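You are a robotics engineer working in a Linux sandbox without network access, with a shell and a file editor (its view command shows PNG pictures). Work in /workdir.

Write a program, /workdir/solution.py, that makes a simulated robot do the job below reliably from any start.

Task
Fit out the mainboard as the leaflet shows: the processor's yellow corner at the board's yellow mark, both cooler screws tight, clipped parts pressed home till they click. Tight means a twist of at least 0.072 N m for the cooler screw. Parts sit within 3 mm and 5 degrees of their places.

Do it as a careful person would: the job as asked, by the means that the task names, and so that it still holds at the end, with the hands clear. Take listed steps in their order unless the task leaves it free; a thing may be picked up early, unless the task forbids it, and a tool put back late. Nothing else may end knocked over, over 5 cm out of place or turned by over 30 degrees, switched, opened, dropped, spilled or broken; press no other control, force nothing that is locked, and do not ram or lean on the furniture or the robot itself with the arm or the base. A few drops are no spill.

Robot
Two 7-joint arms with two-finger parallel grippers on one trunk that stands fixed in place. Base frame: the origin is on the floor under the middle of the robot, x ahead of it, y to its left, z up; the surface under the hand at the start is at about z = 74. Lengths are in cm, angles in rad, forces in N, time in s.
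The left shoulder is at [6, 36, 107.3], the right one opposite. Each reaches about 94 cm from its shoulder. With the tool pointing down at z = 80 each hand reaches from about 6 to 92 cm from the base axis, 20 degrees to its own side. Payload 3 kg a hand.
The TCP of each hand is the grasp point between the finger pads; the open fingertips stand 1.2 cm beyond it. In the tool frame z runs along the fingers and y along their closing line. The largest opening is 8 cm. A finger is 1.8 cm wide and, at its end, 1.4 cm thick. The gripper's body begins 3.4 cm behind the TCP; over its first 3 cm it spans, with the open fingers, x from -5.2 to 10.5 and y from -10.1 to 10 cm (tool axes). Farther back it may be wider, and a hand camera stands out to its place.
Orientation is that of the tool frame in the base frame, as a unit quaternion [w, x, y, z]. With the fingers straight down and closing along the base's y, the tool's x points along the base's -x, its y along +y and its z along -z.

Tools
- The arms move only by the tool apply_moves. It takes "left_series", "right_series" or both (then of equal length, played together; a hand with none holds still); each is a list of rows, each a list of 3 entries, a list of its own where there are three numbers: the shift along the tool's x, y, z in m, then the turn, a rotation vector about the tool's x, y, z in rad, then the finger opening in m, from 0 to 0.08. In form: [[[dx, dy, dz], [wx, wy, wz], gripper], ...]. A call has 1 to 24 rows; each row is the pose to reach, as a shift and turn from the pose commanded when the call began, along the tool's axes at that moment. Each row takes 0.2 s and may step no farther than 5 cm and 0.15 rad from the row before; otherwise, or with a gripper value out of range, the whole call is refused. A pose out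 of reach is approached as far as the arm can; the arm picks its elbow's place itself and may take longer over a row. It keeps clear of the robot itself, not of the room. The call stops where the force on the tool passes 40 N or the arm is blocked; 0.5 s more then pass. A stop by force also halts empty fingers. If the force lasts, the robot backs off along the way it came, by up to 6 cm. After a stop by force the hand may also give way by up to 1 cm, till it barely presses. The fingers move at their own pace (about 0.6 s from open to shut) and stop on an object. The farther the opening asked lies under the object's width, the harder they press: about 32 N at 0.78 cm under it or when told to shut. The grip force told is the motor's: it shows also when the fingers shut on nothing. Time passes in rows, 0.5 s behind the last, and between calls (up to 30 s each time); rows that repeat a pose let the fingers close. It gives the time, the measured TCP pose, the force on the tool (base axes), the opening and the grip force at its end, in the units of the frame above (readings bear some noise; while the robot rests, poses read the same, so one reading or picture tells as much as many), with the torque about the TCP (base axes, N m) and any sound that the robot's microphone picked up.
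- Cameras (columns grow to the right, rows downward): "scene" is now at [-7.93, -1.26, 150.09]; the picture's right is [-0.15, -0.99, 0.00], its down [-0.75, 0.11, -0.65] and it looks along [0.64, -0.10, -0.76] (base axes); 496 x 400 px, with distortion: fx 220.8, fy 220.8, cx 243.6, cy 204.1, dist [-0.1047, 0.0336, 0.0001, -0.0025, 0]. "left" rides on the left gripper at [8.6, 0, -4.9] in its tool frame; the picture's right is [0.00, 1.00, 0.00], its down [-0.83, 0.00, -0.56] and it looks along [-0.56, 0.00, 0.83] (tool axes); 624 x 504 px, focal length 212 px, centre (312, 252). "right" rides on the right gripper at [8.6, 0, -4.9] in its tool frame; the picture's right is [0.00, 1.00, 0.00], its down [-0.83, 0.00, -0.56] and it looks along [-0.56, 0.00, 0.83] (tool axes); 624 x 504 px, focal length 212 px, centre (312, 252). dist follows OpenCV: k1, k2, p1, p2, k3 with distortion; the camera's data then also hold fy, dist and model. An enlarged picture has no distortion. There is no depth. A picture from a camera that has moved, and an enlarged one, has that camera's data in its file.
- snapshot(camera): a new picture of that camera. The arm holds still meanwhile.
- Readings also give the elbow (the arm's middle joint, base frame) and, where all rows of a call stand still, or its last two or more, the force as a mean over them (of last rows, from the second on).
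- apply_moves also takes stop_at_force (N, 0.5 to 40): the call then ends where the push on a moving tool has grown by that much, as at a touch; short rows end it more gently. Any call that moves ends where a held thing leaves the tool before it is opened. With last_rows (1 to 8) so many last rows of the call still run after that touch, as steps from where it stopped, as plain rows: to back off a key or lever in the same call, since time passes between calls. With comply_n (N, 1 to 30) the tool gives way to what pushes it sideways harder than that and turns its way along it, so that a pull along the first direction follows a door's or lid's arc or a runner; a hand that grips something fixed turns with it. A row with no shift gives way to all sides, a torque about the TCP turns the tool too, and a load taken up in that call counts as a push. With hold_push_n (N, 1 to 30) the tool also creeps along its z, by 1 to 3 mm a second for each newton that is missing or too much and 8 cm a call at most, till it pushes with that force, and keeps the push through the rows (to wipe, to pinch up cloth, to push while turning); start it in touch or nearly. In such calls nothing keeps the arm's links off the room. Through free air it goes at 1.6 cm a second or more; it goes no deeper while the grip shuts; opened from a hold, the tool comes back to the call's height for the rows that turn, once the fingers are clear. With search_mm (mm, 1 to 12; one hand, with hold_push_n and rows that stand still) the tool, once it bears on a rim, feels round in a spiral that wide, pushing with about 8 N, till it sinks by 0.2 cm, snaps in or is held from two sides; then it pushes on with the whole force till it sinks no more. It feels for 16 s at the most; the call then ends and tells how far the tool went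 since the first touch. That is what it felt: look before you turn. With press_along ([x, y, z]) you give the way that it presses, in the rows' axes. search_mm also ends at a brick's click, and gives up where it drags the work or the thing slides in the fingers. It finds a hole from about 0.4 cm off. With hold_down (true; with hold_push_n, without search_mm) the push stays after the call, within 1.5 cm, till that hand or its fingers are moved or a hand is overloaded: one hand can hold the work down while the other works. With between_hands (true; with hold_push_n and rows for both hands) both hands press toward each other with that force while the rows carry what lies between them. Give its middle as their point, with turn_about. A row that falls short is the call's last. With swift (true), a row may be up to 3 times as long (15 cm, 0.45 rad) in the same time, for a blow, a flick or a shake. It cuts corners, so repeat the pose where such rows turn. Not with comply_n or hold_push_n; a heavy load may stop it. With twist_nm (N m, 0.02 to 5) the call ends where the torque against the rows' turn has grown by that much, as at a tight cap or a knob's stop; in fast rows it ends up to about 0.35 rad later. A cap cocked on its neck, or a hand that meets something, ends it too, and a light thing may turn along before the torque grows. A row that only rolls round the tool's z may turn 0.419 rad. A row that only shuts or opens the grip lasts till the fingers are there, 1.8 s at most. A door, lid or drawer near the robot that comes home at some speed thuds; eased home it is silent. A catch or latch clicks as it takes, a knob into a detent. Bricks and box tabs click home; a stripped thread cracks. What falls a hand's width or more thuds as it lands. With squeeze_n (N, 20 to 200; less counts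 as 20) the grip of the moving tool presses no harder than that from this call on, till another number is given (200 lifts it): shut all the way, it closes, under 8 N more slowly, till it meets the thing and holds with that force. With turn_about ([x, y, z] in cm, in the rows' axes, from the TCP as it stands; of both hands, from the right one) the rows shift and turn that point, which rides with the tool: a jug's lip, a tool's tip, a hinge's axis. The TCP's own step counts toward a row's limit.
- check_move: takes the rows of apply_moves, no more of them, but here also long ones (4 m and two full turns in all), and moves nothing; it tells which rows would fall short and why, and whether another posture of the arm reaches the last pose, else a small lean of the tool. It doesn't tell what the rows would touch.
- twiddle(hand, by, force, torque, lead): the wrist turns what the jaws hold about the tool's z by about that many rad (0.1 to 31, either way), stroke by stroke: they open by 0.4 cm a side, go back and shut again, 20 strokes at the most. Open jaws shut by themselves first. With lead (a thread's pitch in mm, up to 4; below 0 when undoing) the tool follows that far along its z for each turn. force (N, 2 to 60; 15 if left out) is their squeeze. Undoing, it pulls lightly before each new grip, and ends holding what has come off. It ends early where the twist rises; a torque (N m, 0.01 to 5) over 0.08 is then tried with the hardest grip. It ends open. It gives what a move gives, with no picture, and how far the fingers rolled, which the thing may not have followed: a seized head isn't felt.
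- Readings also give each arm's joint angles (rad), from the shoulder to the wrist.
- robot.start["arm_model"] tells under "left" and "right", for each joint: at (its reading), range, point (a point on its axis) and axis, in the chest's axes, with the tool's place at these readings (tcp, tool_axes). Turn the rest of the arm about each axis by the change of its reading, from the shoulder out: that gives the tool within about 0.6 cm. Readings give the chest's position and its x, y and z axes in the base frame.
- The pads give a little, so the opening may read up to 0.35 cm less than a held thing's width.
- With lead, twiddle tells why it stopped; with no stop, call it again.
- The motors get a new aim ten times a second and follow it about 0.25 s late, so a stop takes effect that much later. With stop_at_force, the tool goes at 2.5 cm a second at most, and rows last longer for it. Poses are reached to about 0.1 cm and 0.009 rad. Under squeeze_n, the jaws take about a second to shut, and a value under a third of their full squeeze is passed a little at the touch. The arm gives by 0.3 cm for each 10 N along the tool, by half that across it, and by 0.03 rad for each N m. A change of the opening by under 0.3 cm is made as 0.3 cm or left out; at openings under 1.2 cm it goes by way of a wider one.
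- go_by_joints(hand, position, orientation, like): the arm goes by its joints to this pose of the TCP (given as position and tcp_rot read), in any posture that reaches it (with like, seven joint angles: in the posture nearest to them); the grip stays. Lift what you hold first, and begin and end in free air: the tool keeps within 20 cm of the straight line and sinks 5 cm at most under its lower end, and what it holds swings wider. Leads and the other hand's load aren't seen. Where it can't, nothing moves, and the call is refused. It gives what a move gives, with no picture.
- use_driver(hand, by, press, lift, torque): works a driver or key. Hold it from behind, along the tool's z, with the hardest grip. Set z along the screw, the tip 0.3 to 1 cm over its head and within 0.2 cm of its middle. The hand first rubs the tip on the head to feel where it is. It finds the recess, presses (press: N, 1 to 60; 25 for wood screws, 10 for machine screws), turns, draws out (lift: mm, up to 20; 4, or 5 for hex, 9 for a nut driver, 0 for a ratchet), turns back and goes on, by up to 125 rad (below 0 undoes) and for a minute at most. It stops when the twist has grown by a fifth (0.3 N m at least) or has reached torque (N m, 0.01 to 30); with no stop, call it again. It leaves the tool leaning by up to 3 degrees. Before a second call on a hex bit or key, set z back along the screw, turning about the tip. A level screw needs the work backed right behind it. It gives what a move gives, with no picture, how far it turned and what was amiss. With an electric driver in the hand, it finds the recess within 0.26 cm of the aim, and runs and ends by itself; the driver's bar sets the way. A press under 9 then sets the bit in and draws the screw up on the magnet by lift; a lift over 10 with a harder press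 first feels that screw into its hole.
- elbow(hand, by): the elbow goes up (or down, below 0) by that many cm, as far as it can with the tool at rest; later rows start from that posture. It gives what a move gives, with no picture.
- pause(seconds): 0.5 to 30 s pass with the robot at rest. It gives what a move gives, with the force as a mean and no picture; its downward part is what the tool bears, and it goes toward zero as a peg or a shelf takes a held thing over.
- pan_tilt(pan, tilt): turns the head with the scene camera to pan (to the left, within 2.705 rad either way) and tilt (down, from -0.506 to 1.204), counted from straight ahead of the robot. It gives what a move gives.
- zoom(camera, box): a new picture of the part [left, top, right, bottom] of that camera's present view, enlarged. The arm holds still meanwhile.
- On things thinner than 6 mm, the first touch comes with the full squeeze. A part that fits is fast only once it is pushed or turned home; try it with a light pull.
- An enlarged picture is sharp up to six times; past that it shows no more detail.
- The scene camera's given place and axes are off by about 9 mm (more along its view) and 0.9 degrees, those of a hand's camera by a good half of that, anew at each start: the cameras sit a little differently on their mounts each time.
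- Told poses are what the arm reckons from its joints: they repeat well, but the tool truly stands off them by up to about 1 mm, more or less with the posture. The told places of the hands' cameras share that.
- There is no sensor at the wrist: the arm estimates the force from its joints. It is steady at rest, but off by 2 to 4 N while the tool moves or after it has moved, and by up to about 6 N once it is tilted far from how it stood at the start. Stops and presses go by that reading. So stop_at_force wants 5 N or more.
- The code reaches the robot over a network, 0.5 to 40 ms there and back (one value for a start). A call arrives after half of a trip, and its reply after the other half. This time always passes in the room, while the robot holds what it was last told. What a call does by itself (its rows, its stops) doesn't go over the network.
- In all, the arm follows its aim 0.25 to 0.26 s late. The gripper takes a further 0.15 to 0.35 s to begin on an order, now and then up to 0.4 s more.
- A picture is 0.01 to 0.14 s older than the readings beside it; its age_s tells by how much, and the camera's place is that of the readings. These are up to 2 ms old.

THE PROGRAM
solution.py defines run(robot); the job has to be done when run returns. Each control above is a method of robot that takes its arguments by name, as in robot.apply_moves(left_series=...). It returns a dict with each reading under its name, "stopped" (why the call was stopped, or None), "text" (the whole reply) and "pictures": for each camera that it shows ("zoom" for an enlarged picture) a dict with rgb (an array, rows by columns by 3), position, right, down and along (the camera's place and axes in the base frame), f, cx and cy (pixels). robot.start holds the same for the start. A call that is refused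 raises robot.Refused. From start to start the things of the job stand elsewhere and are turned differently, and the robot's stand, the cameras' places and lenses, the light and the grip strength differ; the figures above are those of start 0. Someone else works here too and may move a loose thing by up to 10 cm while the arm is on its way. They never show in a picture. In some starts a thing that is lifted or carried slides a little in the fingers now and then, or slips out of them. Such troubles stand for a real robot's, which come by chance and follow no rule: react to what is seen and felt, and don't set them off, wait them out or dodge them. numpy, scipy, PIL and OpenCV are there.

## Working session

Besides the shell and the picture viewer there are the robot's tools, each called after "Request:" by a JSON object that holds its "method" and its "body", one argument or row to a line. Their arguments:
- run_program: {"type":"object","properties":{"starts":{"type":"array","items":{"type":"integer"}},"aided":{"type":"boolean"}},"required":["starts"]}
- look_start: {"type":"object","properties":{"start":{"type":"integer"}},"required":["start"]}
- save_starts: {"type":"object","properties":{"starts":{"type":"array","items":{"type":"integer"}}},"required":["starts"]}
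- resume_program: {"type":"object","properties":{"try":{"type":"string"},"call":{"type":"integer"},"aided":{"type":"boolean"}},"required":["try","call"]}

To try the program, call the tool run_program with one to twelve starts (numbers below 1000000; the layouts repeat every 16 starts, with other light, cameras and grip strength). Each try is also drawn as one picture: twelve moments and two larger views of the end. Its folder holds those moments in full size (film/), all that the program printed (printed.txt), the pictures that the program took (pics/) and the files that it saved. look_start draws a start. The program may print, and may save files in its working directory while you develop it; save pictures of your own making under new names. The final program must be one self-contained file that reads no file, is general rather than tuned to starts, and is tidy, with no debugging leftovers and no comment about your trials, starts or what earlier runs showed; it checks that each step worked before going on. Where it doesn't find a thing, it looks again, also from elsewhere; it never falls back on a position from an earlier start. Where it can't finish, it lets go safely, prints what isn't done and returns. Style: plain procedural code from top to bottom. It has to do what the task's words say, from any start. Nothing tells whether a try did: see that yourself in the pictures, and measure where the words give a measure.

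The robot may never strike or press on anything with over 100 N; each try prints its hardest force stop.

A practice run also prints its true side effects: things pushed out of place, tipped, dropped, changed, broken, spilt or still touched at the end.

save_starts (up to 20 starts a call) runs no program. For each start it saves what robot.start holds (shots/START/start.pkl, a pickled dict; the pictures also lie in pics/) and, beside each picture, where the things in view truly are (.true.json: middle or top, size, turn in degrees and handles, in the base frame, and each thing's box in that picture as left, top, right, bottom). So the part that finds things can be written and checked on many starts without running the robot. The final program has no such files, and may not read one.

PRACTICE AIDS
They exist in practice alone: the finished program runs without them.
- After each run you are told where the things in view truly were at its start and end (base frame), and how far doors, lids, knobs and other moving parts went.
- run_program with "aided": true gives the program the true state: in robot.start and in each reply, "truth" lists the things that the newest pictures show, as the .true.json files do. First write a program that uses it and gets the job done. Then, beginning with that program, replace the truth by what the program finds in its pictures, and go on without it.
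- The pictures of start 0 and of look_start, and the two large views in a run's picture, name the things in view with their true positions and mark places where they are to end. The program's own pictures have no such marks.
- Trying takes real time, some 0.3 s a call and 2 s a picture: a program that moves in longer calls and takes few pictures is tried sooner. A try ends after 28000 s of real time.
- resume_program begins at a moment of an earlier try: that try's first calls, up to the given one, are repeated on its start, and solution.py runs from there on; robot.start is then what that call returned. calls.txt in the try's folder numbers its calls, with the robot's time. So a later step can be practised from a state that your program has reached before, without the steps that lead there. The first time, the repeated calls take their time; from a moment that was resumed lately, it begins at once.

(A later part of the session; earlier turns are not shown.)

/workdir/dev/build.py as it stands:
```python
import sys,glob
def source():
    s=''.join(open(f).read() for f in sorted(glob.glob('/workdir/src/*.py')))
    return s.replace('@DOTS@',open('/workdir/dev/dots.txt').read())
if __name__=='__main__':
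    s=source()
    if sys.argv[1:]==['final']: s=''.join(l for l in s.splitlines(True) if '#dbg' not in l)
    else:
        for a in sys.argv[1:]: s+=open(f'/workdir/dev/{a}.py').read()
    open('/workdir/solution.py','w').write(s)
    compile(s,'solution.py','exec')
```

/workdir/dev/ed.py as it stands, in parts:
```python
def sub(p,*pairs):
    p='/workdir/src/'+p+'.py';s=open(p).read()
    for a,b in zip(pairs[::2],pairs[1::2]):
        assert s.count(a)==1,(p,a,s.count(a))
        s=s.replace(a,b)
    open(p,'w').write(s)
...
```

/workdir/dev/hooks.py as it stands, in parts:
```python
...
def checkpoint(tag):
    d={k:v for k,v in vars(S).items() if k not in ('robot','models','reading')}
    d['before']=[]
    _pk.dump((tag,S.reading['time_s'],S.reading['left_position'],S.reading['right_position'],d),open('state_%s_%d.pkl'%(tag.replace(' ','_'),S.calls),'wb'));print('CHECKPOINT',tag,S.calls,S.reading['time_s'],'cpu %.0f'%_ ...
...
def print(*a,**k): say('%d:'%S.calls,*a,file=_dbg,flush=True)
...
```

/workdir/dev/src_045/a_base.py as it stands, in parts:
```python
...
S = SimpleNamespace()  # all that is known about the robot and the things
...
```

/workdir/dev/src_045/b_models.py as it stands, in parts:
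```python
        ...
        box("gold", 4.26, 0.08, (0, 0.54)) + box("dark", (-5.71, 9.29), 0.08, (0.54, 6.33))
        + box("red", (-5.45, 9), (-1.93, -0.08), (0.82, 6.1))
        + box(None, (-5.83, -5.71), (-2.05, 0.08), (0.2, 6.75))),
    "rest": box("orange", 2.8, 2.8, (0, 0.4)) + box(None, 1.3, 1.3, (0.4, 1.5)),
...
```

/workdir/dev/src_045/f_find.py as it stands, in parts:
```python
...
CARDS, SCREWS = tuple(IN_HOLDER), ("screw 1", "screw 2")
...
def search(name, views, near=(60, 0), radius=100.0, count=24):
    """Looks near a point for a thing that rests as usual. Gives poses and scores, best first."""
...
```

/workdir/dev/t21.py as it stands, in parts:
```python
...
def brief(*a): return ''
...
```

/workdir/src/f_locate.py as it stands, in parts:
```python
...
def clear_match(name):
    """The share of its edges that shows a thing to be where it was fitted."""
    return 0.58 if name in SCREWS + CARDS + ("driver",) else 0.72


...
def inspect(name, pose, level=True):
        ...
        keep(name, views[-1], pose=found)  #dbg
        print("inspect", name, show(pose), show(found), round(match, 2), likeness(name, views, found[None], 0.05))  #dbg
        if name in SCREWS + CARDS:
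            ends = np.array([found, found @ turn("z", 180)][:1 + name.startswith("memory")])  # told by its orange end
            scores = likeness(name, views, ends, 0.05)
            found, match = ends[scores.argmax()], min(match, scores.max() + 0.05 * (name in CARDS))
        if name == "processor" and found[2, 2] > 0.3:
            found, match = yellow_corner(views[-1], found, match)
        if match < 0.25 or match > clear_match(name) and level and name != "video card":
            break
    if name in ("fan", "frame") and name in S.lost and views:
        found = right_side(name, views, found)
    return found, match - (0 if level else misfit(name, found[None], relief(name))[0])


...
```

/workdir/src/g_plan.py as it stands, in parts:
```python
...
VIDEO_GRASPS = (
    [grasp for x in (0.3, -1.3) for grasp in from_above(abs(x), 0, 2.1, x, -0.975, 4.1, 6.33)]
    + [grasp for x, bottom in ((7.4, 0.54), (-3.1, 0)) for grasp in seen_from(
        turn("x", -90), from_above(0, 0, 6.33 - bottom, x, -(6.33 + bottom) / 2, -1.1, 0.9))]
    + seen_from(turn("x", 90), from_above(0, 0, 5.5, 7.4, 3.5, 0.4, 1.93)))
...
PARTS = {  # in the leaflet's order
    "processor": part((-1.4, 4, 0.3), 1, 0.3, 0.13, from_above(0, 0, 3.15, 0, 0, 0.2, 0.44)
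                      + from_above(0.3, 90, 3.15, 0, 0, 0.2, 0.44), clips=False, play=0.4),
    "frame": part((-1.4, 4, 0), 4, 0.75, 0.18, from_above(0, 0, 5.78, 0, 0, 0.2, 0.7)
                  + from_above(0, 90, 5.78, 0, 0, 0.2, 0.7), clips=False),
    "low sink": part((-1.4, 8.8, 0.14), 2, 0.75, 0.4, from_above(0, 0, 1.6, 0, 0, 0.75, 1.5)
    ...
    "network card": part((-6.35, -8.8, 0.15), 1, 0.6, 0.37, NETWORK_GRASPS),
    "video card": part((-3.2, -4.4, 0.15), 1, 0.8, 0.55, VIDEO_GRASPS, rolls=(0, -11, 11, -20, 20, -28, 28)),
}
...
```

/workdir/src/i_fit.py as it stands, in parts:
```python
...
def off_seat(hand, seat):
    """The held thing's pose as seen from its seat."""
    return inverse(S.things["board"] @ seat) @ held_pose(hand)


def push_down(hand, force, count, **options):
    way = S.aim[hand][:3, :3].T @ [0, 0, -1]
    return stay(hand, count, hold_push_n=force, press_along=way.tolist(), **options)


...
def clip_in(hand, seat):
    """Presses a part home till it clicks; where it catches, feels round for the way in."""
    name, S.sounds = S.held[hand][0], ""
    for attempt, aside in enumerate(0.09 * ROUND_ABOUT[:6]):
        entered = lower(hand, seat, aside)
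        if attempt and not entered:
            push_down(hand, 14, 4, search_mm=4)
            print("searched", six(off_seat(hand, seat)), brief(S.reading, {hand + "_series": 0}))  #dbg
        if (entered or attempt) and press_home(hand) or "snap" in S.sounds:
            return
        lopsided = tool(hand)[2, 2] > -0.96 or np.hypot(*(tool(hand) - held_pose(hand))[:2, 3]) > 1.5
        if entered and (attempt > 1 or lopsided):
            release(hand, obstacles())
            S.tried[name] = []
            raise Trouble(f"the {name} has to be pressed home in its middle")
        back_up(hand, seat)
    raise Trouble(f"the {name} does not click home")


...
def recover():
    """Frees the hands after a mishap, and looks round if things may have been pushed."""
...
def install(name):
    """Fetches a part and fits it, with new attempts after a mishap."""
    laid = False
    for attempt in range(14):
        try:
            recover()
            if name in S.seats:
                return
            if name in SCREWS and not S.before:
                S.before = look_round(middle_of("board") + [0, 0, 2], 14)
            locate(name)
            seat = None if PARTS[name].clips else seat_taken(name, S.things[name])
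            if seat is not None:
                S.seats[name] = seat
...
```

View /tmp/a.png

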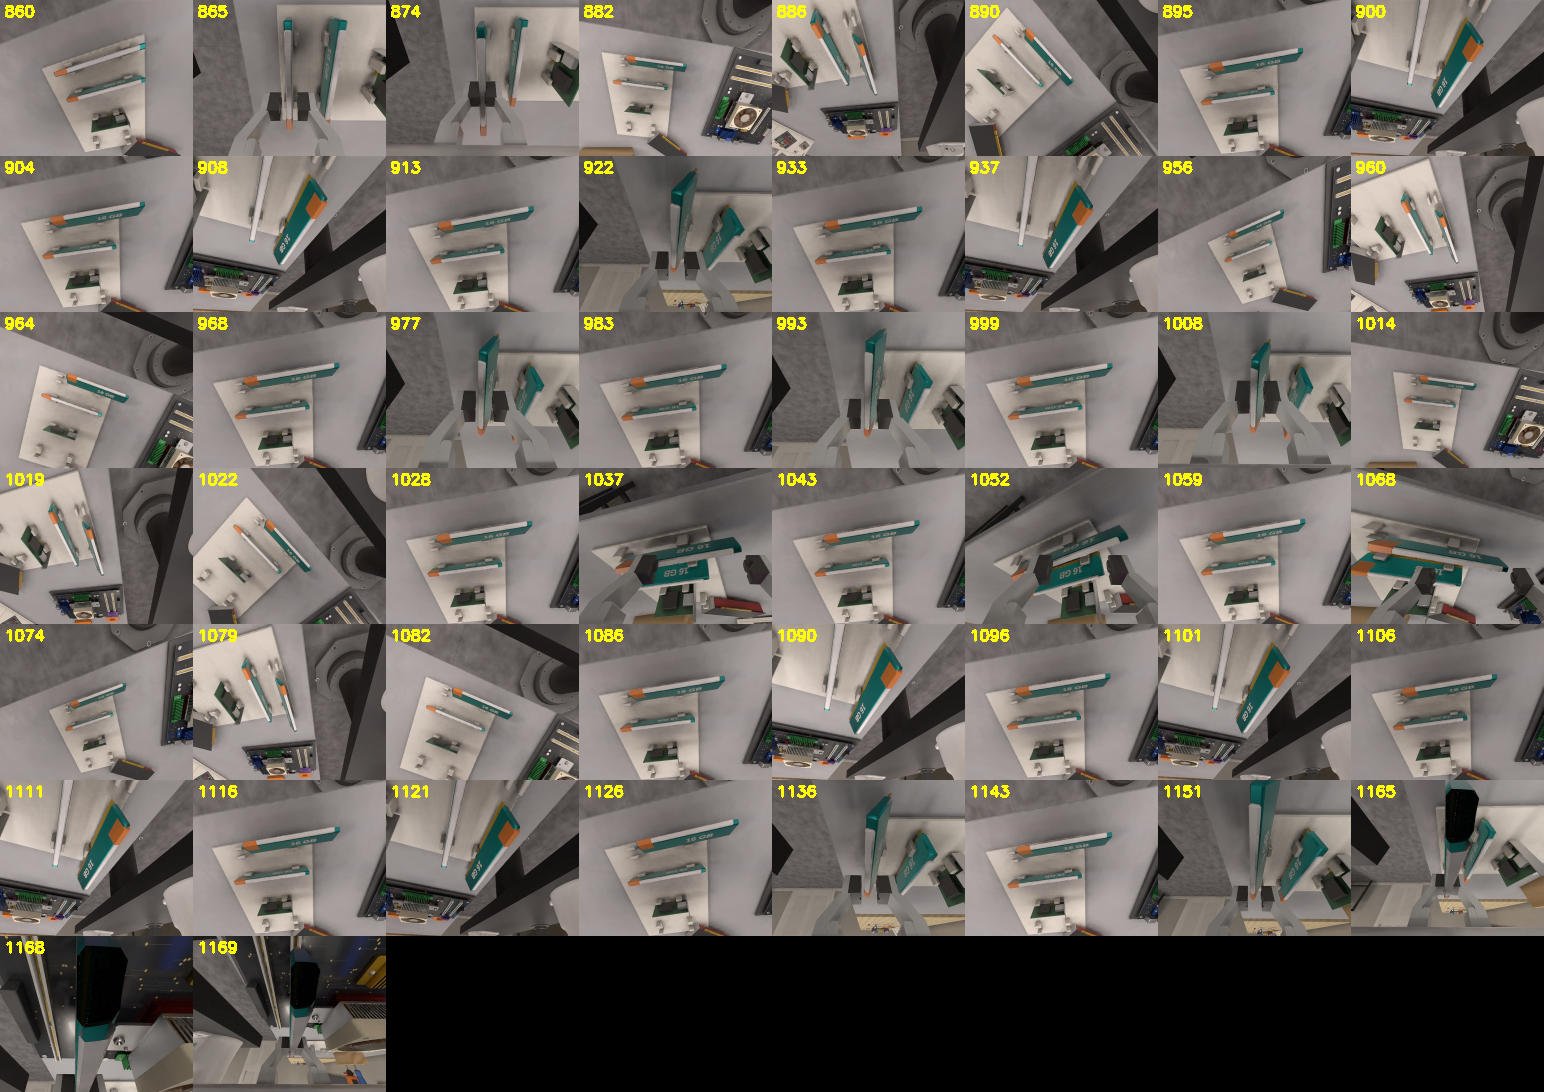

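```bash
cd /workdir && python3 - <<'EOF'
import glob,re
for f in sorted(glob.glob('runs/04*/debug.txt')+glob.glob('runs/038*/debug.txt')):
    if '252' in f: continue
    cur=None;off=None;out=[]
    for l in open(f):
        m=re.search(r'CHECKPOINT over (.*?) \d+ \d',l)
        if m: cur=m.group(1)
        if cur!='video card': continue
        m=re.search(r'TRUE held video card off\(tool\) \[(.*?)\]',l)
        if m: off=float(m.group(1).split()[2])
        m=re.search(r'in hand video card \[(\S+) (\S+) (\S+)',l)
        if m and off is not None: off-=float(m.group(3))
        m=re.search(r'(lowered|searched|seated) \[(\S+) (\S+) (\S+)',l)
        if m and off is not None: out.append('%s %.2f(%.2f)'%(m.group(1)[:3],float(m.group(4))-off,float(m.group(4))))
    if out: print(f[5:17],' '.join(out)[:230])
EOF
grep -n "S.tried" src/*.py
```

```text
038_start182 low 0.25(0.43) sea 0.15(0.33)
038_start185 low 0.16(0.20) sea 0.04(0.08)
038_start187 low 0.44(0.47) low 0.40(0.42) low 0.46(0.47) low 0.42(0.50) low 0.46(0.44) low 0.50(0.47) low 0.22(0.38) sea 0.05(0.21)
042_start224 low 0.32(0.45) sea 0.12(0.25)
042_start225 low 0.26(0.42) sea 0.14(0.30)
042_start229 low 0.28(0.04) sea 0.15(-0.09)
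042_start232 low 0.26(-0.03) sea 0.06(-0.23)
042_start233 low 0.27(0.04) sea 0.07(-0.16)
042_start236 low 0.59(0.60) low 0.60(0.61) low 0.38(0.29) sea 0.24(0.15)
042_start239 low 0.23(0.43) sea 0.08(0.28)
043_start241 low 0.50(0.71) low 0.50(0.71) low 0.31(0.46) sea 0.13(0.28)
043_start245 low 0.16(-0.06) sea 0.04(-0.18)
043_start246 low 7.58(7.30) low 7.58(7.30) low 7.61(7.35) low 7.61(7.35) sea 7.02(6.76) low 6.99(6.76) low 6.99(6.76) sea 6.92(6.69) low 6.87(6.68) low 6.87(6.68) sea 6.74(6.55) low 6.78(6.55) low 6.78(6.55) sea 6.78(6.55) low 6.79(6.56) low 6
043_start247 low 0.53(0.38) sea 0.14(-0.01)
045_start272 low 0.30(0.44) sea 0.12(0.26)
045_start274 low 0.24(0.38) sea 0.09(0.23)
045_start275 low 0.60(0.23) sea 0.13(-0.24)
045_start277 low 0.24(0.23) sea 0.12(0.11)
045_start279 low 0.22(0.45) sea 0.05(0.28)
045_start283 low 0.33(0.11) low 0.29(0.02) sea 0.10(-0.17)
045_start286 low 0.28(0.10) sea 0.08(-0.10)
049_start307 low 0.68(0.37) low 0.49(-0.12) sea 0.11(-0.50)
049_start310 low 0.61(0.63) low 0.60(0.62) low 0.63(0.63) low 0.64(0.64) sea 0.41(0.41) sea 0.19(0.19)
049_start311 low 0.30(0.42) sea 0.10(0.22)
src/e_look.py:56:    S.sounds, S.seats, S.lost, S.tight, S.tried, S.doubt = "", {}, {}, [], {}, False
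src/f_locate.py:140:        scores[:usual] += 0.1 if name in S.tried and name not in SCREWS else 0.3
src/f_locate.py:185:    return pose[2, 2] > 0.999 or name in CARDS and name not in S.tried
src/g_plan.py:232:                 for old in S.tried.get(name, [])]
src/g_plan.py:359:    failed = [old.method for old in S.tried.get(name, []) if np.linalg.norm(old.middle - middle_of(name)) < 1]
src/g_plan.py:366:        S.tried.setdefault(name, []).append(SimpleNamespace(method=k, tips=plan.tips, middle=middle_of(name)))
src/g_plan.py:382:            S.tried.setdefault("driver", []).append(plan)
src/i_fit.py:139:            S.tried[name] = []
```

```bash
cd /workdir && cp -r src dev/src_047 && python3 - <<'EOF'
exec(open('dev/ed.py').read())
sub('src/b_models.py','(-1.93, -0.08), (0.82, 6.1))','(-1.86, -0.08), (0.82, 6.1))')
sub('src/b_models.py','(-2.05, 0.08), (0.2, 6.75))','(-1.95, 0.08), (0.2, 6.75))')
sub('src/g_plan.py','1, 0.8, 0.55, VIDEO_GRASPS','1, 0.8, 0.45, VIDEO_GRASPS')
sub('src/i_fit.py','''        if attempt and not entered:
            push_down(hand, 14, 4, search_mm=4)
            print("searched", six(off_seat(hand, seat)), brief(S.reading, {hand + "_series": 0}))  #dbg
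''','''        if attempt and "snap" not in S.sounds:
            sunk = push_down(hand, 14, 4, search_mm=4)["stopped"]
            entered = sunk and off_seat(hand, seat)[2, 3] < PARTS[name].home
            print("searched", six(off_seat(hand, seat)), brief(S.reading, {hand + "_series": 0}))  #dbg
''')
sub('src/i_fit.py','if entered and (attempt > 1 or lopsided):','if entered and attempt > (0 if lopsided else 1):')
sub('src/i_fit.py','for attempt in range(14):\n        try:\n            recover()','for attempt in range(18):\n        try:\n            recover()')
sub('src/f_locate.py','''        if match < 0.25 or match > clear_match(name) and level and name != "video card":''','''        may_lean = not level or name == "video card" or name in CARDS and name in S.tried
        if match < 0.25 or match > clear_match(name) and not may_lean:''')
EOF
cat dev/ed.py; diff -r dev/src_047 src; sed -n '/^def call/,/^def [a-z]*_[a-z]*(/p' src/c_move.py | head -60; sed -n '/^def stay/,/^$/p' src/c_move.py; sed -n 345,389p src/g_plan.py
```

```text
def sub(p,*pairs):
    p='/workdir/src/'+p+'.py';s=open(p).read()
    for a,b in zip(pairs[::2],pairs[1::2]):
        assert s.count(a)==1,(p,a,s.count(a))
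        s=s.replace(a,b)
    open(p,'w').write(s)
def between(p,a,b,new):
    p='/workdir/src/'+p+'.py';s=open(p).read();i=s.index(a);j=s.index(b,i) if b else len(s)
    open(p,'w').write(s[:i]+new+s[j:])
def call(name, **arguments):
    try:
        reply = getattr(S.robot, name)(**arguments)
    except S.robot.Refused as refusal:
        S.aim = {hand: tool(hand) for hand in HANDS}
        raise NoWay(f"{name} was refused: {refusal}") from refusal
    S.calls += 1  #dbg
    if "left_position" in reply:
        S.reading, S.resting = reply, name == "pause"
    heard = " ".join(line for line in reply["text"].splitlines() if line.startswith("heard"))
    S.sounds += heard
    if "pop" in heard and not any(S.held.values()):
        note_unclipped()
    if "heard" in reply["text"] or reply["stopped"]:  #dbg
        print("   ", name, brief(reply, arguments))  #dbg
    return reply


def note_unclipped():
def stay(hand, count=1, **options):
    return follow(hand, [S.aim[hand]] * count, **options)

    raise NoWay(f"the {name} cannot be slid clear")


def plan_pick(name, laid):
    """How to get at the part, and what for. A method that has failed where the part now lies comes last."""
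    loose = seat_taken(name, S.things[name]) is None
    methods = [(not loose, lambda: plan_press(name)),
               (True, lambda: plan_hold(name, PARTS[name].holds, laid)),
               (True, lambda: plan_hold(name, makeshift_holds(name), laid)),
               (loose, lambda: plan_drag(name)),
               (True, lambda: plan_hold(name, makeshift_holds(name, 0.4), laid, 0.15)),
               (loose, lambda: plan_free(name, 0.7, 0)),
               (loose, lambda: plan_free(name, 0.4, 0.15)),
               (loose, lambda: plan_free(name, 0.3, 0.35))]
    failed = [old.method for old in S.tried.get(name, []) if np.linalg.norm(old.middle - middle_of(name)) < 1]
    usable = [k for k, (suits, _) in enumerate(methods) if suits]
    for k in sorted(usable, key=lambda k: max(failed.count(k) - (k == 1), 0)):
        try:
            plan, purpose = methods[k][1]()
        except NoWay:
            continue
        S.tried.setdefault(name, []).append(SimpleNamespace(method=k, tips=plan.tips, middle=middle_of(name)))
        return plan, purpose
    raise Trouble(f"no hand can take the {name}")


def plan_driver():
    """How to pick the driver up so that it reaches both screws and its stand."""
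    stops = [S.things["board"] @ PARTS[name].seats[::4] @ shift(z=1) for name in SCREWS]
    stops.append(driver_places(range(0, 360, 30)))
    for makeshift in (False, True):
        holds = makeshift_holds("driver") if makeshift else DRIVER_HOLDS
        more = {hand: sum(easiest(hand, places, holds.grasp, holds.span, obstacles("driver"))[0]
                          for places in stops) for hand in HANDS}
        plan, cost = cheapest(picks_of("driver", holds, 8), more)
        print("plan driver", makeshift, cost)  #dbg
        if plan:
            S.tried.setdefault("driver", []).append(plan)
            return plan
    raise Trouble("no hand can bring the driver to the screws")


def driver_places(yaws):
    """The driver's pose in its stand, turned by each of these angles."""
    return np.array([S.things["stand"] @ S.in_stand @ turn("z", yaw) for yaw in yaws])Traceback (most recent call last):
  File "<stdin>", line 2, in <module>
  File "<string>", line 2, in sub
FileNotFoundError: [Errno 2] No such file or directory: '/workdir/src/src/b_models.py.py'
```

```bash
cd /workdir && python3 - <<'EOF'
exec(open('dev/ed.py').read())
sub('b_models','(-1.93, -0.08), (0.82, 6.1))','(-1.86, -0.08), (0.82, 6.1))')
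sub('b_models','(-2.05, 0.08), (0.2, 6.75))','(-1.95, 0.08), (0.2, 6.75))')
sub('g_plan','1, 0.8, 0.55, VIDEO_GRASPS','1, 0.8, 0.45, VIDEO_GRASPS')
sub('i_fit','''        if attempt and not entered:
            push_down(hand, 14, 4, search_mm=4)
''','''        if attempt and "snap" not in S.sounds:
            sunk = push_down(hand, 14, 4, search_mm=4)["stopped"]
            entered = sunk and off_seat(hand, seat)[2, 3] < PARTS[name].home
''')
sub('i_fit','if entered and (attempt > 1 or lopsided):','if entered and attempt > (0 if lopsided else 1):')
sub('i_fit','for attempt in range(14):\n        try:\n            recover()','for attempt in range(18):\n        try:\n            recover()')
sub('f_locate','''        if match < 0.25 or match > clear_match(name) and level and name != "video card":''','''        may_lean = not level or name == "video card" or name in CARDS and S.tried.get(name)
        if match < 0.25 or match > clear_match(name) and not may_lean:''')
EOF
diff -r dev/src_047 src; sed -n '/^def follow/,/^def stay/p' src/c_move.py
```

```text
diff -r dev/src_047/b_models.py src/b_models.py
76,77c76,77
<         + box("red", (-5.45, 9), (-1.93, -0.08), (0.82, 6.1))
<         + box(None, (-5.83, -5.71), (-2.05, 0.08), (0.2, 6.75))),
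---
>         + box("red", (-5.45, 9), (-1.86, -0.08), (0.82, 6.1))
>         + box(None, (-5.83, -5.71), (-1.95, 0.08), (0.2, 6.75))),
diff -r dev/src_047/f_locate.py src/f_locate.py
94c94,95
<         if match < 0.25 or match > clear_match(name) and level and name != "video card":
---
>         may_lean = not level or name == "video card" or name in CARDS and S.tried.get(name)
>         if match < 0.25 or match > clear_match(name) and not may_lean:
diff -r dev/src_047/g_plan.py src/g_plan.py
78c78
<     "video card": part((-3.2, -4.4, 0.15), 1, 0.8, 0.55, VIDEO_GRASPS, rolls=(0, -11, 11, -20, 20, -28, 28)),
---
>     "video card": part((-3.2, -4.4, 0.15), 1, 0.8, 0.45, VIDEO_GRASPS, rolls=(0, -11, 11, -20, 20, -28, 28)),
diff -r dev/src_047/i_fit.py src/i_fit.py
131,132c131,133
<         if attempt and not entered:
<             push_down(hand, 14, 4, search_mm=4)
---
>         if attempt and "snap" not in S.sounds:
>             sunk = push_down(hand, 14, 4, search_mm=4)["stopped"]
>             entered = sunk and off_seat(hand, seat)[2, 3] < PARTS[name].home
137c138
<         if entered and (attempt > 1 or lopsided):
---
>         if entered and attempt > (0 if lopsided else 1):
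230c231
<     for attempt in range(14):
---
>     for attempt in range(18):
def follow(hand, poses, **options):
    """Moves through the poses and gives the last reply; ends early at a stop."""
    for first in range(0, len(poses), 24):
        reply = call("apply_moves", **{hand + "_series": rows(hand, poses[first:first + 24])}, **options)
        short = apart(tool(hand), S.aim[hand])[0] > 1.5
        review_aim(hand, 0 if reply["stopped"] or "hold_push_n" in options else 0.65)
        if reply["stopped"] or short:
            break
    check_holds()
    return reply


def check_holds():
    """Raises Trouble if a hand has lost what it held; that is then to be looked for under the fingers."""
    for hand in [hand for hand in HANDS if S.held[hand]]:
        if "left the tool" in (S.reading["stopped"] or "") or S.reading[hand + "_gripper_force"] < 8:
            call("pause", seconds=1.0)
        if width(hand) < 0.08:
            (name, grip), S.held[hand] = S.held[hand], None
            S.lost[name] = tool(hand) @ grip
            S.things.pop(name, None)
            move(hand, tool(hand) @ shift(z=-4), 1, stop_at_force=10)
            raise Trouble(f"the {name} has slipped out of the fingers")


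def move(hand, goal, step=PACE, **options):
    return follow(hand, line(S.aim[hand], goal, step), **options)


def stay(hand, count=1, **options):
```

```bash
cd /workdir && cat > dev/e19.py <<'EOF'

MAX_TROUBLES=30
_ts0=trouble_seen
def trouble_seen(t):
    checkpoint('trouble');_ts0(t)
_ph0=press_home;_skipped={}
def press_home(hand):
    n=S.held[hand] and S.held[hand][0]
    if n and _skipped.get(n,0)<(3 if n in('video card','memory 2','fan') else 1):
        _skipped[n]=_skipped.get(n,0)+1
        print('SKIP press',n)
        return False
    return _ph0(hand)
EOF
python3 dev/build.py hooks e19 && python3 -c "import ast;ast.parse(open('solution.py').read())"
```

```text
(no output)
```

Request:
{"method": "run_program", "body": {
  "starts": [307,310,298],
  "aided": true
}}

```text
start 307: the program ran to its end; ended at 1510 s after 1000 calls; force stops 1, the hardest at 40 N; side effects: none; picture: runs/050_start307/film.png
truly, at the start (base frame, cm): bare mainboard middle [51.9, -14.4, 76.1], turned 1.0 degrees; processor middle [42.2, 8.2, 75.7], turned -100.0 degrees; socket frame middle [52.7, 17.6, 74.4], turned -77.0 degrees; processor cooler middle [72.5, 8.0, 75.8], turned -72.0 degrees; tall regulator heat sink middle [47.9, 36.4, 75.1], turned 63.0 degrees; low regulator heat sink middle [66.7, 22.9, 74.7], turned -32.0 degrees; chipset heat sink middle [39.9, 21.2, 74.6], turned 83.0 degrees; drive heat sink middle [72.7, -15.4, 74.5], turned -84.0 degrees; cooler screw middle [61.1, 11.5, 74.4], turned 6.0 degrees; cooler screw middle [44.4, 1.4, 74.4], turned -96.0 degrees; cooler fan middle [89.4, 14.9, 74.7], turned -86.0 degrees; memory stick middle [42.2, -45.3, 76.3], turned -166.0 degrees; memory stick middle [46.5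, -44.2, 76.3], turned -166.0 degrees; video card middle [66.9, -34.7, 75.4], turned -37.0 degrees; network card middle [52.4, -43.2, 77.6], turned -76.0 degrees; screw block middle [55.3, 4.5, 74.7], turned 0.0 degrees
truly, at the end (base frame, cm): bare mainboard middle [51.8, -14.4, 76.1], turned 0.0 degrees; processor middle [50.4, -10.4, 76.1], turned 0.0 degrees; socket frame middle [50.4, -10.4, 76.0], turned 89.0 degrees; processor cooler middle [50.4, -10.4, 78.1], turned -180.0 degrees; tall regulator heat sink middle [43.2, -10.0, 76.9], turned 0.0 degrees; low regulator heat sink middle [50.4, -5.6, 76.5], turned -180.0 degrees; chipset heat sink middle [59.8, -21.2, 76.4], turned 0.0 degrees; drive heat sink middle [48.2, -15.8, 76.3], turned -180.0 degrees; cooler screw middle [55.1, -10.4, 76.6], turned -124.0 degrees; cooler screw middle [45.7, -10.4, 76.6], turned 53.0 degrees; cooler fan middle [50.4, -10.4, 80.1], turned 90.0 degrees; memory stick middle [58.4, -11.6, 77.6], turned 0.0 degrees; memory stick middle [60.8, -11.6, 77.6], turned 0.0 degrees; video card middle [50.3, -19.8, 79.2], turned 0.0 degrees; network card middle [46.4, -23.8, 78.8], turned 0.0 degrees; electric cross screwdriver middle [74.5, -58.3, 89.9], turned -85.0 degrees
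915 the video card has to be pressed home in its middle
1000 ALL DONE

start 310: the program ran to its end; ended at 1986 s after 1270 calls; force stops 0; side effects: none; picture: runs/050_start310/film.png
truly, at the start (base frame, cm): bare mainboard middle [51.4, -10.5, 76.1], turned -94.0 degrees; processor middle [48.6, 18.3, 75.7], turned -83.0 degrees; socket frame middle [32.2, 23.2, 74.4], turned 77.0 degrees; processor cooler middle [72.0, 20.0, 75.8], turned -75.0 degrees; tall regulator heat sink middle [62.9, 10.1, 75.1], turned 61.0 degrees; low regulator heat sink middle [46.6, 25.9, 74.7], turned -44.0 degrees; chipset heat sink middle [38.6, 10.5, 74.6], turned 8.0 degrees; drive heat sink middle [57.0, 26.0, 74.5], turned 141.0 degrees; cooler screw middle [65.9, 3.6, 74.4], turned 71.0 degrees; cooler screw middle [58.1, 15.4, 74.4], turned -132.0 degrees; cooler fan middle [47.3, 36.2, 74.7], turned -27.0 degrees; memory stick middle [41.4, -39.5, 76.3], turned -177.0 degrees; memory stick middle [45.8, -39.3, 76.3], turned -177.0 degrees; video card middle [56.6, -48.5, 75.7], turned -20.0 degrees; network card middle [51.8, -39.5, 77.6], turned -87.0 degrees; cross screwdriver middle [71.6, -42.5, 84.1], turned -95.0 degrees
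truly, at the end (base frame, cm): bare mainboard middle [50.9, -10.3, 76.1], turned -94.0 degrees; processor middle [55.0, -9.2, 76.1], turned -94.0 degrees; socket frame middle [55.0, -9.2, 76.0], turned -4.0 degrees; processor cooler middle [55.0, -9.2, 78.1], turned -94.0 degrees; tall regulator heat sink middle [56.0, -2.0, 76.9], turned 86.0 degrees; low regulator heat sink middle [59.8, -9.6, 76.5], turned -94.0 degrees; chipset heat sink middle [43.5, -17.7, 76.4], turned 86.0 degrees; drive heat sink middle [49.8, -6.6, 76.3], turned 85.0 degrees; cooler screw middle [55.4, -4.5, 76.7], turned 48.0 degrees; cooler screw middle [54.7, -13.9, 76.6], turned -111.0 degrees; cooler fan middle [55.0, -9.2, 80.1], turned -4.0 degrees; memory stick middle [53.2, -17.1, 77.6], turned -95.0 degrees; memory stick middle [53.0, -19.5, 77.6], turned -94.0 degrees; video card middle [45.7, -8.4, 79.2], turned -94.0 degrees; network card middle [42.0, -4.1, 78.8], turned -95.0 degrees; electric cross screwdriver middle [70.8, -51.0, 89.9], turned -95.0 degrees
truly, parts that move: way bar (green end pushed in: it drives in; red: o slides from -5 (shut) to 5 (open) mm: 5 at the start, 5 to 5 on the way, 5 at the end; electric cross screwdriver shaft turns from 0 (shut) to 360 (open) degrees: -4261.1 at the start, -4261.1 to -4261.1 on the way, -4261.1 at the end
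159 the low sink is no longer where it was
457 the cooler has slipped out of the fingers
527 the right hand does not get there
1044 the memory 2 has to be pressed home in its middle
1150 the video card has slipped out of the fingers
1241 the video card has to be pressed home in its middle
1270 ALL DONE

start 298: the program ran to its end; ended at 1352 s after 912 calls; force stops 0; side effects: none; picture: runs/050_start298/film.png
truly, at the start (base frame, cm): bare mainboard middle [52.6, -13.8, 76.1], turned 6.0 degrees; processor middle [41.2, 6.2, 75.7], turned -101.0 degrees; socket frame middle [42.5, 20.2, 74.4], turned -64.0 degrees; processor cooler middle [67.3, 18.9, 75.8], turned 0.0 degrees; tall regulator heat sink middle [56.9, 37.3, 75.1], turned -135.0 degrees; low regulator heat sink middle [31.4, 5.2, 74.7], turned 120.0 degrees; chipset heat sink middle [69.9, 30.1, 74.6], turned -73.0 degrees; drive heat sink middle [65.2, 4.6, 74.5], turned -104.0 degrees; cooler screw middle [52.4, 11.2, 74.4], turned 122.0 degrees; cooler screw middle [70.4, -0.4, 74.4], turned 39.0 degrees; cooler fan middle [53.0, 27.0, 74.7], turned -135.0 degrees; memory stick middle [34.6, -42.4, 76.3], turned -177.0 degrees; memory stick middle [39.0, -42.2, 76.3], turned -177.0 degrees; video card middle [50.8, -48.0, 77.4], turned -179.0 degrees; network card middle [45.0, -42.2, 77.6], turned -87.0 degrees; screw block middle [50.3, 4.5, 74.7], turned 0.0 degrees
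truly, at the end (base frame, cm): bare mainboard middle [52.5, -13.8, 76.1], turned 6.0 degrees; processor middle [50.8, -10.0, 76.1], turned 6.0 degrees; socket frame middle [50.7, -10.0, 76.0], turned -84.0 degrees; processor cooler middle [50.8, -10.0, 78.1], turned -174.0 degrees; tall regulator heat sink middle [43.5, -10.3, 76.9], turned 5.0 degrees; low regulator heat sink middle [50.3, -5.2, 76.5], turned 5.0 degrees; chipset heat sink middle [61.2, -19.8, 76.4], turned -174.0 degrees; drive heat sink middle [49.1, -15.6, 76.3], turned -174.0 degrees; cooler screw middle [55.4, -9.5, 76.6], turned 44.0 degrees; cooler screw middle [46.1, -10.4, 76.6], turned 45.0 degrees; cooler fan middle [50.8, -10.0, 80.1], turned -174.0 degrees; memory stick middle [58.8, -10.4, 77.6], turned 6.0 degrees; memory stick middle [61.2, -10.1, 77.6], turned 6.0 degrees; video card middle [51.6, -19.3, 79.2], turned 6.0 degrees; network card middle [48.1, -23.7, 78.8], turned 6.0 degrees; electric cross screwdriver middle [71.8, -58.2, 89.9], turned -87.0 degrees
777 the memory 2 has to be pressed home in its middle
912 ALL DONE
```

```bash
cd /workdir && for r in 050_start310 049_start310 050_start307; do echo == $r; grep -E " drive \[|TRUE moved cooler screw|seated|after " runs/$r/debug.txt | sed 's/ w4.*|//' | awk -F: '$1>380' | head -24 | cut -c1-150; done; cat runs/049_start310/printed.txt; ls runs/049_start310
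```

```text
== 050_start310
434: seated [0.03 0.14 0.03 | -0.7 -0.2 -0.3]
703: seated [-0.01 -0.03 0.14 | 0.1 0.0 -0.1]
708: after [-0.01 -0.03 0.07 | 1.1 -0.0 0.0] 0.85
780: seated [-0.00 0.00 0.00 | -0.0 0.0 -0.0]
785: TRUE moved cooler screw [54.7, -13.9, 77.1] -101.0 0 first [65.9  3.6 74.4  7.1  7.5]
785: after [0.00 0.00 0.00 | 0.0 0.0 -0.0] 0.0
852: seated [0.03 0.03 -0.01 | -0.2 -0.1 0.4]
857: TRUE moved cooler screw [55.4, -4.5, 77.1] -101.0 0 first [65.9  3.6 74.4  7.1  7.5]
857: after [0.00 0.02 0.02 | -0.8 0.1 0.0] 0.95
881: drive [-0.05 -0.02 -0.38 | 0.1 0.2 -0.0] r f[-0.1,-1.4,7.4] tq[-0.1,0.32,0.07] 
882: drive [-0.07 -0.02 -0.67 | 0.2 0.3 -0.0] r f[0.0,-0.4,7.6] tq[-0.1,0.35,0.14] 
883: drive [-0.06 -0.04 -0.68 | 0.1 0.3 0.4] r f[0.2,-1.8,8.7] tq[-0.19,0.38,0.19] heard: click
892: TRUE moved cooler screw [54.7, -13.9, 76.6] -112.0 0 first [65.9  3.6 74.4  7.1  7.5]
896: drive [-0.00 0.05 -0.27 | 0.1 -0.2 0.1] r f[-1.6,-1.8,7.2] tq[-0.07,0.25,0.09] 
897: drive [-0.10 0.04 -0.56 | 0.3 0.1 0.3] r f[-0.4,-1.5,7.0] tq[-0.08,0.09,0.15] 
898: drive [-0.08 0.04 -0.59 | 0.1 0.0 0.8] r f[-0.4,-1.1,8.3] tq[-0.13,0.3,0.31] heard: click
907: TRUE moved cooler screw [55.4, -4.5, 76.7] 48.0 0 first [65.9  3.6 74.4  7.1  7.5]
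947: seated [0.06 -0.04 0.00 | 0.5 0.1 0.6]
989: seated [0.02 0.03 -0.33 | -0.0 -0.6 0.1]
1124: seated [-0.01 0.07 0.02 | 0.9 -0.0 -0.3]
== 049_start310
408: seated [-0.00 -0.01 0.00 | 0.3 -0.1 -0.1]
413: TRUE moved cooler screw [55.0, -13.9, 77.1] -101.0 0 first [65.9  3.6 74.4  7.1  7.5]
413: after [0.00 0.00 0.00 | 0.0 0.0 0.0] 0.0
477: seated [-0.03 -0.02 -0.01 | -0.1 0.0 -0.0]
482: TRUE moved cooler screw [55.7, -4.5, 77.1] -100.0 0 first [65.9  3.6 74.4  7.1  7.5]
482: after [-0.01 -0.00 -0.07 | 0.1 -0.4 0.1] 0.92
503: drive [0.05 0.05 -0.33 | -0.1 -0.2 0.4] r f[1.1,-1.2,6.9] tq[-0.04,0.43,-0.02] 
504: drive [0.11 0.14 -0.69 | 0.1 -0.2 0.5] r f[1.0,-1.4,6.9] tq[-0.09,0.19,0.08] 
505: drive [0.13 0.13 -0.69 | 0.0 -0.2 0.8] r f[0.5,-1.4,8.3] tq[0.04,0.15,0.18] heard: click
514: TRUE moved cooler screw [55.0, -13.9, 76.6] 138.0 0 first [65.9  3.6 74.4  7.1  7.5]
519: drive [-0.08 -0.18 -0.12 | -0.7 0.2 0.1] r f[-0.9,-2.5,8.3] tq[0.23,0.72,0.02] 
520: drive [0.08 0.06 -0.63 | -0.1 -0.3 0.1] r f[2.0,-1.4,4.6] tq[0.26,0.31,0.02] 
521: drive [0.09 0.05 -0.68 | 0.0 -0.2 0.6] r f[1.0,-1.5,9.0] tq[0.3,0.35,0.32] heard: click
530: TRUE moved cooler screw [55.7, -4.5, 76.6] 137.0 0 first [65.9  3.6 74.4  7.1  7.5]
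571: seated [-0.02 -0.02 -0.02 | 0.1 -0.1 -0.0]
616: seated [-0.01 0.12 0.11 | 0.3 0.0 -0.2]
650: seated [-0.02 0.05 0.13 | 0.1 0.4 -0.1]
684: seated [-0.03 0.04 -0.01 | 0.1 0.3 -0.1]
758: seated [0.23 0.04 0.19 | -0.2 -0.4 -0.4]
== 050_start307
430: seated [0.01 0.01 -0.05 | 0.1 -0.1 0.1]
435: after [0.02 -0.00 -0.02 | 0.0 0.0 0.0] 0.8
515: seated [0.03 0.00 0.02 | 0.1 0.2 -0.1]
520: TRUE moved cooler screw [55.1, -10.4, 77.1] 0.0 0 first [61.1 11.5 74.4  0.6  7.5]
520: after [-0.00 0.00 0.00 | 0.0 0.0 0.0] 0.0
590: seated [-0.01 0.00 -0.05 | 0.1 0.1 -0.1]
595: TRUE moved cooler screw [45.7, -10.4, 77.1] 171.0 0 first [61.1 11.5 74.4  0.6  7.5]
595: after [0.00 0.00 0.00 | 0.0 0.0 -0.0] 0.0
625: drive [0.02 -0.06 -0.31 | -0.4 -0.2 0.0] r f[-1.6,-2.2,7.3] tq[-0.09,-0.05,-0.06] 
626: drive [-0.04 -0.08 -0.55 | -0.5 0.2 0.0] r f[-1.2,-1.6,6.2] tq[-0.01,0.2,0.01] 
627: drive [0.03 0.01 -0.68 | -0.3 0.0 0.6] r f[-0.7,-2.1,8.7] tq[-0.03,0.1,0.31] heard: click
635: TRUE moved cooler screw [55.1, -10.4, 76.6] -124.0 0 first [61.1 11.5 74.4  0.6  7.5]
640: drive [0.09 -0.05 -0.27 | -0.2 -0.1 0.1] r f[-0.8,-2.7,6.2] tq[0.0,-0.06,-0.01] 
641: drive [0.09 -0.04 -0.51 | -0.2 -0.1 0.1] r f[-0.5,-3.2,7.3] tq[0.08,0.07,-0.03] 
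642: drive [0.11 -0.05 -0.64 | -0.1 0.0 0.5] r f[-0.9,-1.9,9.3] tq[0.05,0.1,0.2] heard: click
650: TRUE moved cooler screw [45.7, -10.4, 76.6] 53.0 0 first [61.1 11.5 74.4  0.6  7.5]
694: seated [0.02 0.03 -0.02 | -0.0 -0.5 0.3]
755: seated [-0.07 -0.07 -0.02 | -0.3 1.0 0.3]
800: seated [-0.10 -0.05 -0.12 | 0.3 0.6 0.1]
842:     apply_moves r f[2.5,-1.8,-1.6] tq[0.01,0.01,0.12] w0.81 g40 | heard: snap|stops so far: 1, the hardest at 40 N|stopped in row 1 (right hand):
842: push (45.81 -23.56 80.19 y179.7 t178.5) r f[2.5,-1.8,-1.6] tq[0.01,0.01,0.12] w0.81 g40 | heard: snap|stops so far: 1, the hardest at 40 N|stoppe
842: eased r f[2.5,-1.8,-1.6] tq[0.01,0.01,0.12] w0.81 g40 | heard: snap|stops so far: 1, the hardest at 40 N|stopped in row 1 (right hand): the force
842: seated [0.05 -0.01 0.04 | 0.3 -1.3 -0.4]
993: seated [0.58 0.01 0.13 | 0.4 -2.9 -0.3]
764 ALL DONE
calls.txt
debug.txt
film
film.png
log.pkl
pics
printed.txt
solution.py
state_chipset_sink_299.pkl
state_chipset_sink_761.pkl
state_cooler_339.pkl
state_cooler_761.pkl
state_drive_502.pkl
state_drive_518.pkl
state_drive_sink_263.pkl
state_drive_sink_761.pkl
state_fan_574.pkl
state_fan_761.pkl
state_frame_138.pkl
state_frame_761.pkl
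state_low_sink_176.pkl
state_low_sink_761.pkl
state_meeting_387.pkl
state_meeting_451.pkl
state_meeting_717.pkl
state_memory_1_619.pkl
state_memory_1_761.pkl
state_memory_2_653.pkl
state_memory_2_761.pkl
state_network_card_687.pkl
state_network_card_761.pkl
state_over_chipset_sink_286.pkl
state_over_cooler_328.pkl
state_over_drive_sink_249.pkl
state_over_fan_556.pkl
state_over_frame_127.pkl
state_over_low_sink_163.pkl
state_over_memory_1_601.pkl
state_over_memory_2_641.pkl
state_over_network_card_675.pkl
state_over_processor_86.pkl
state_over_screw_1_404.pkl
state_over_screw_2_473.pkl
state_over_tall_sink_200.pkl
state_over_video_card_734.pkl
state_picked_screw_1_375.pkl
state_picked_screw_2_441.pkl
state_picked_video_card_706.pkl
state_processor_761.pkl
state_processor_99.pkl
state_screw_1_420.pkl
state_screw_1_761.pkl
state_screw_2_482.pkl
state_screw_2_761.pkl
state_stock_56.pkl
state_tall_sink_220.pkl
state_tall_sink_761.pkl
state_tight_536.pkl
state_tight_761.pkl
state_video_card_761.pkl
```

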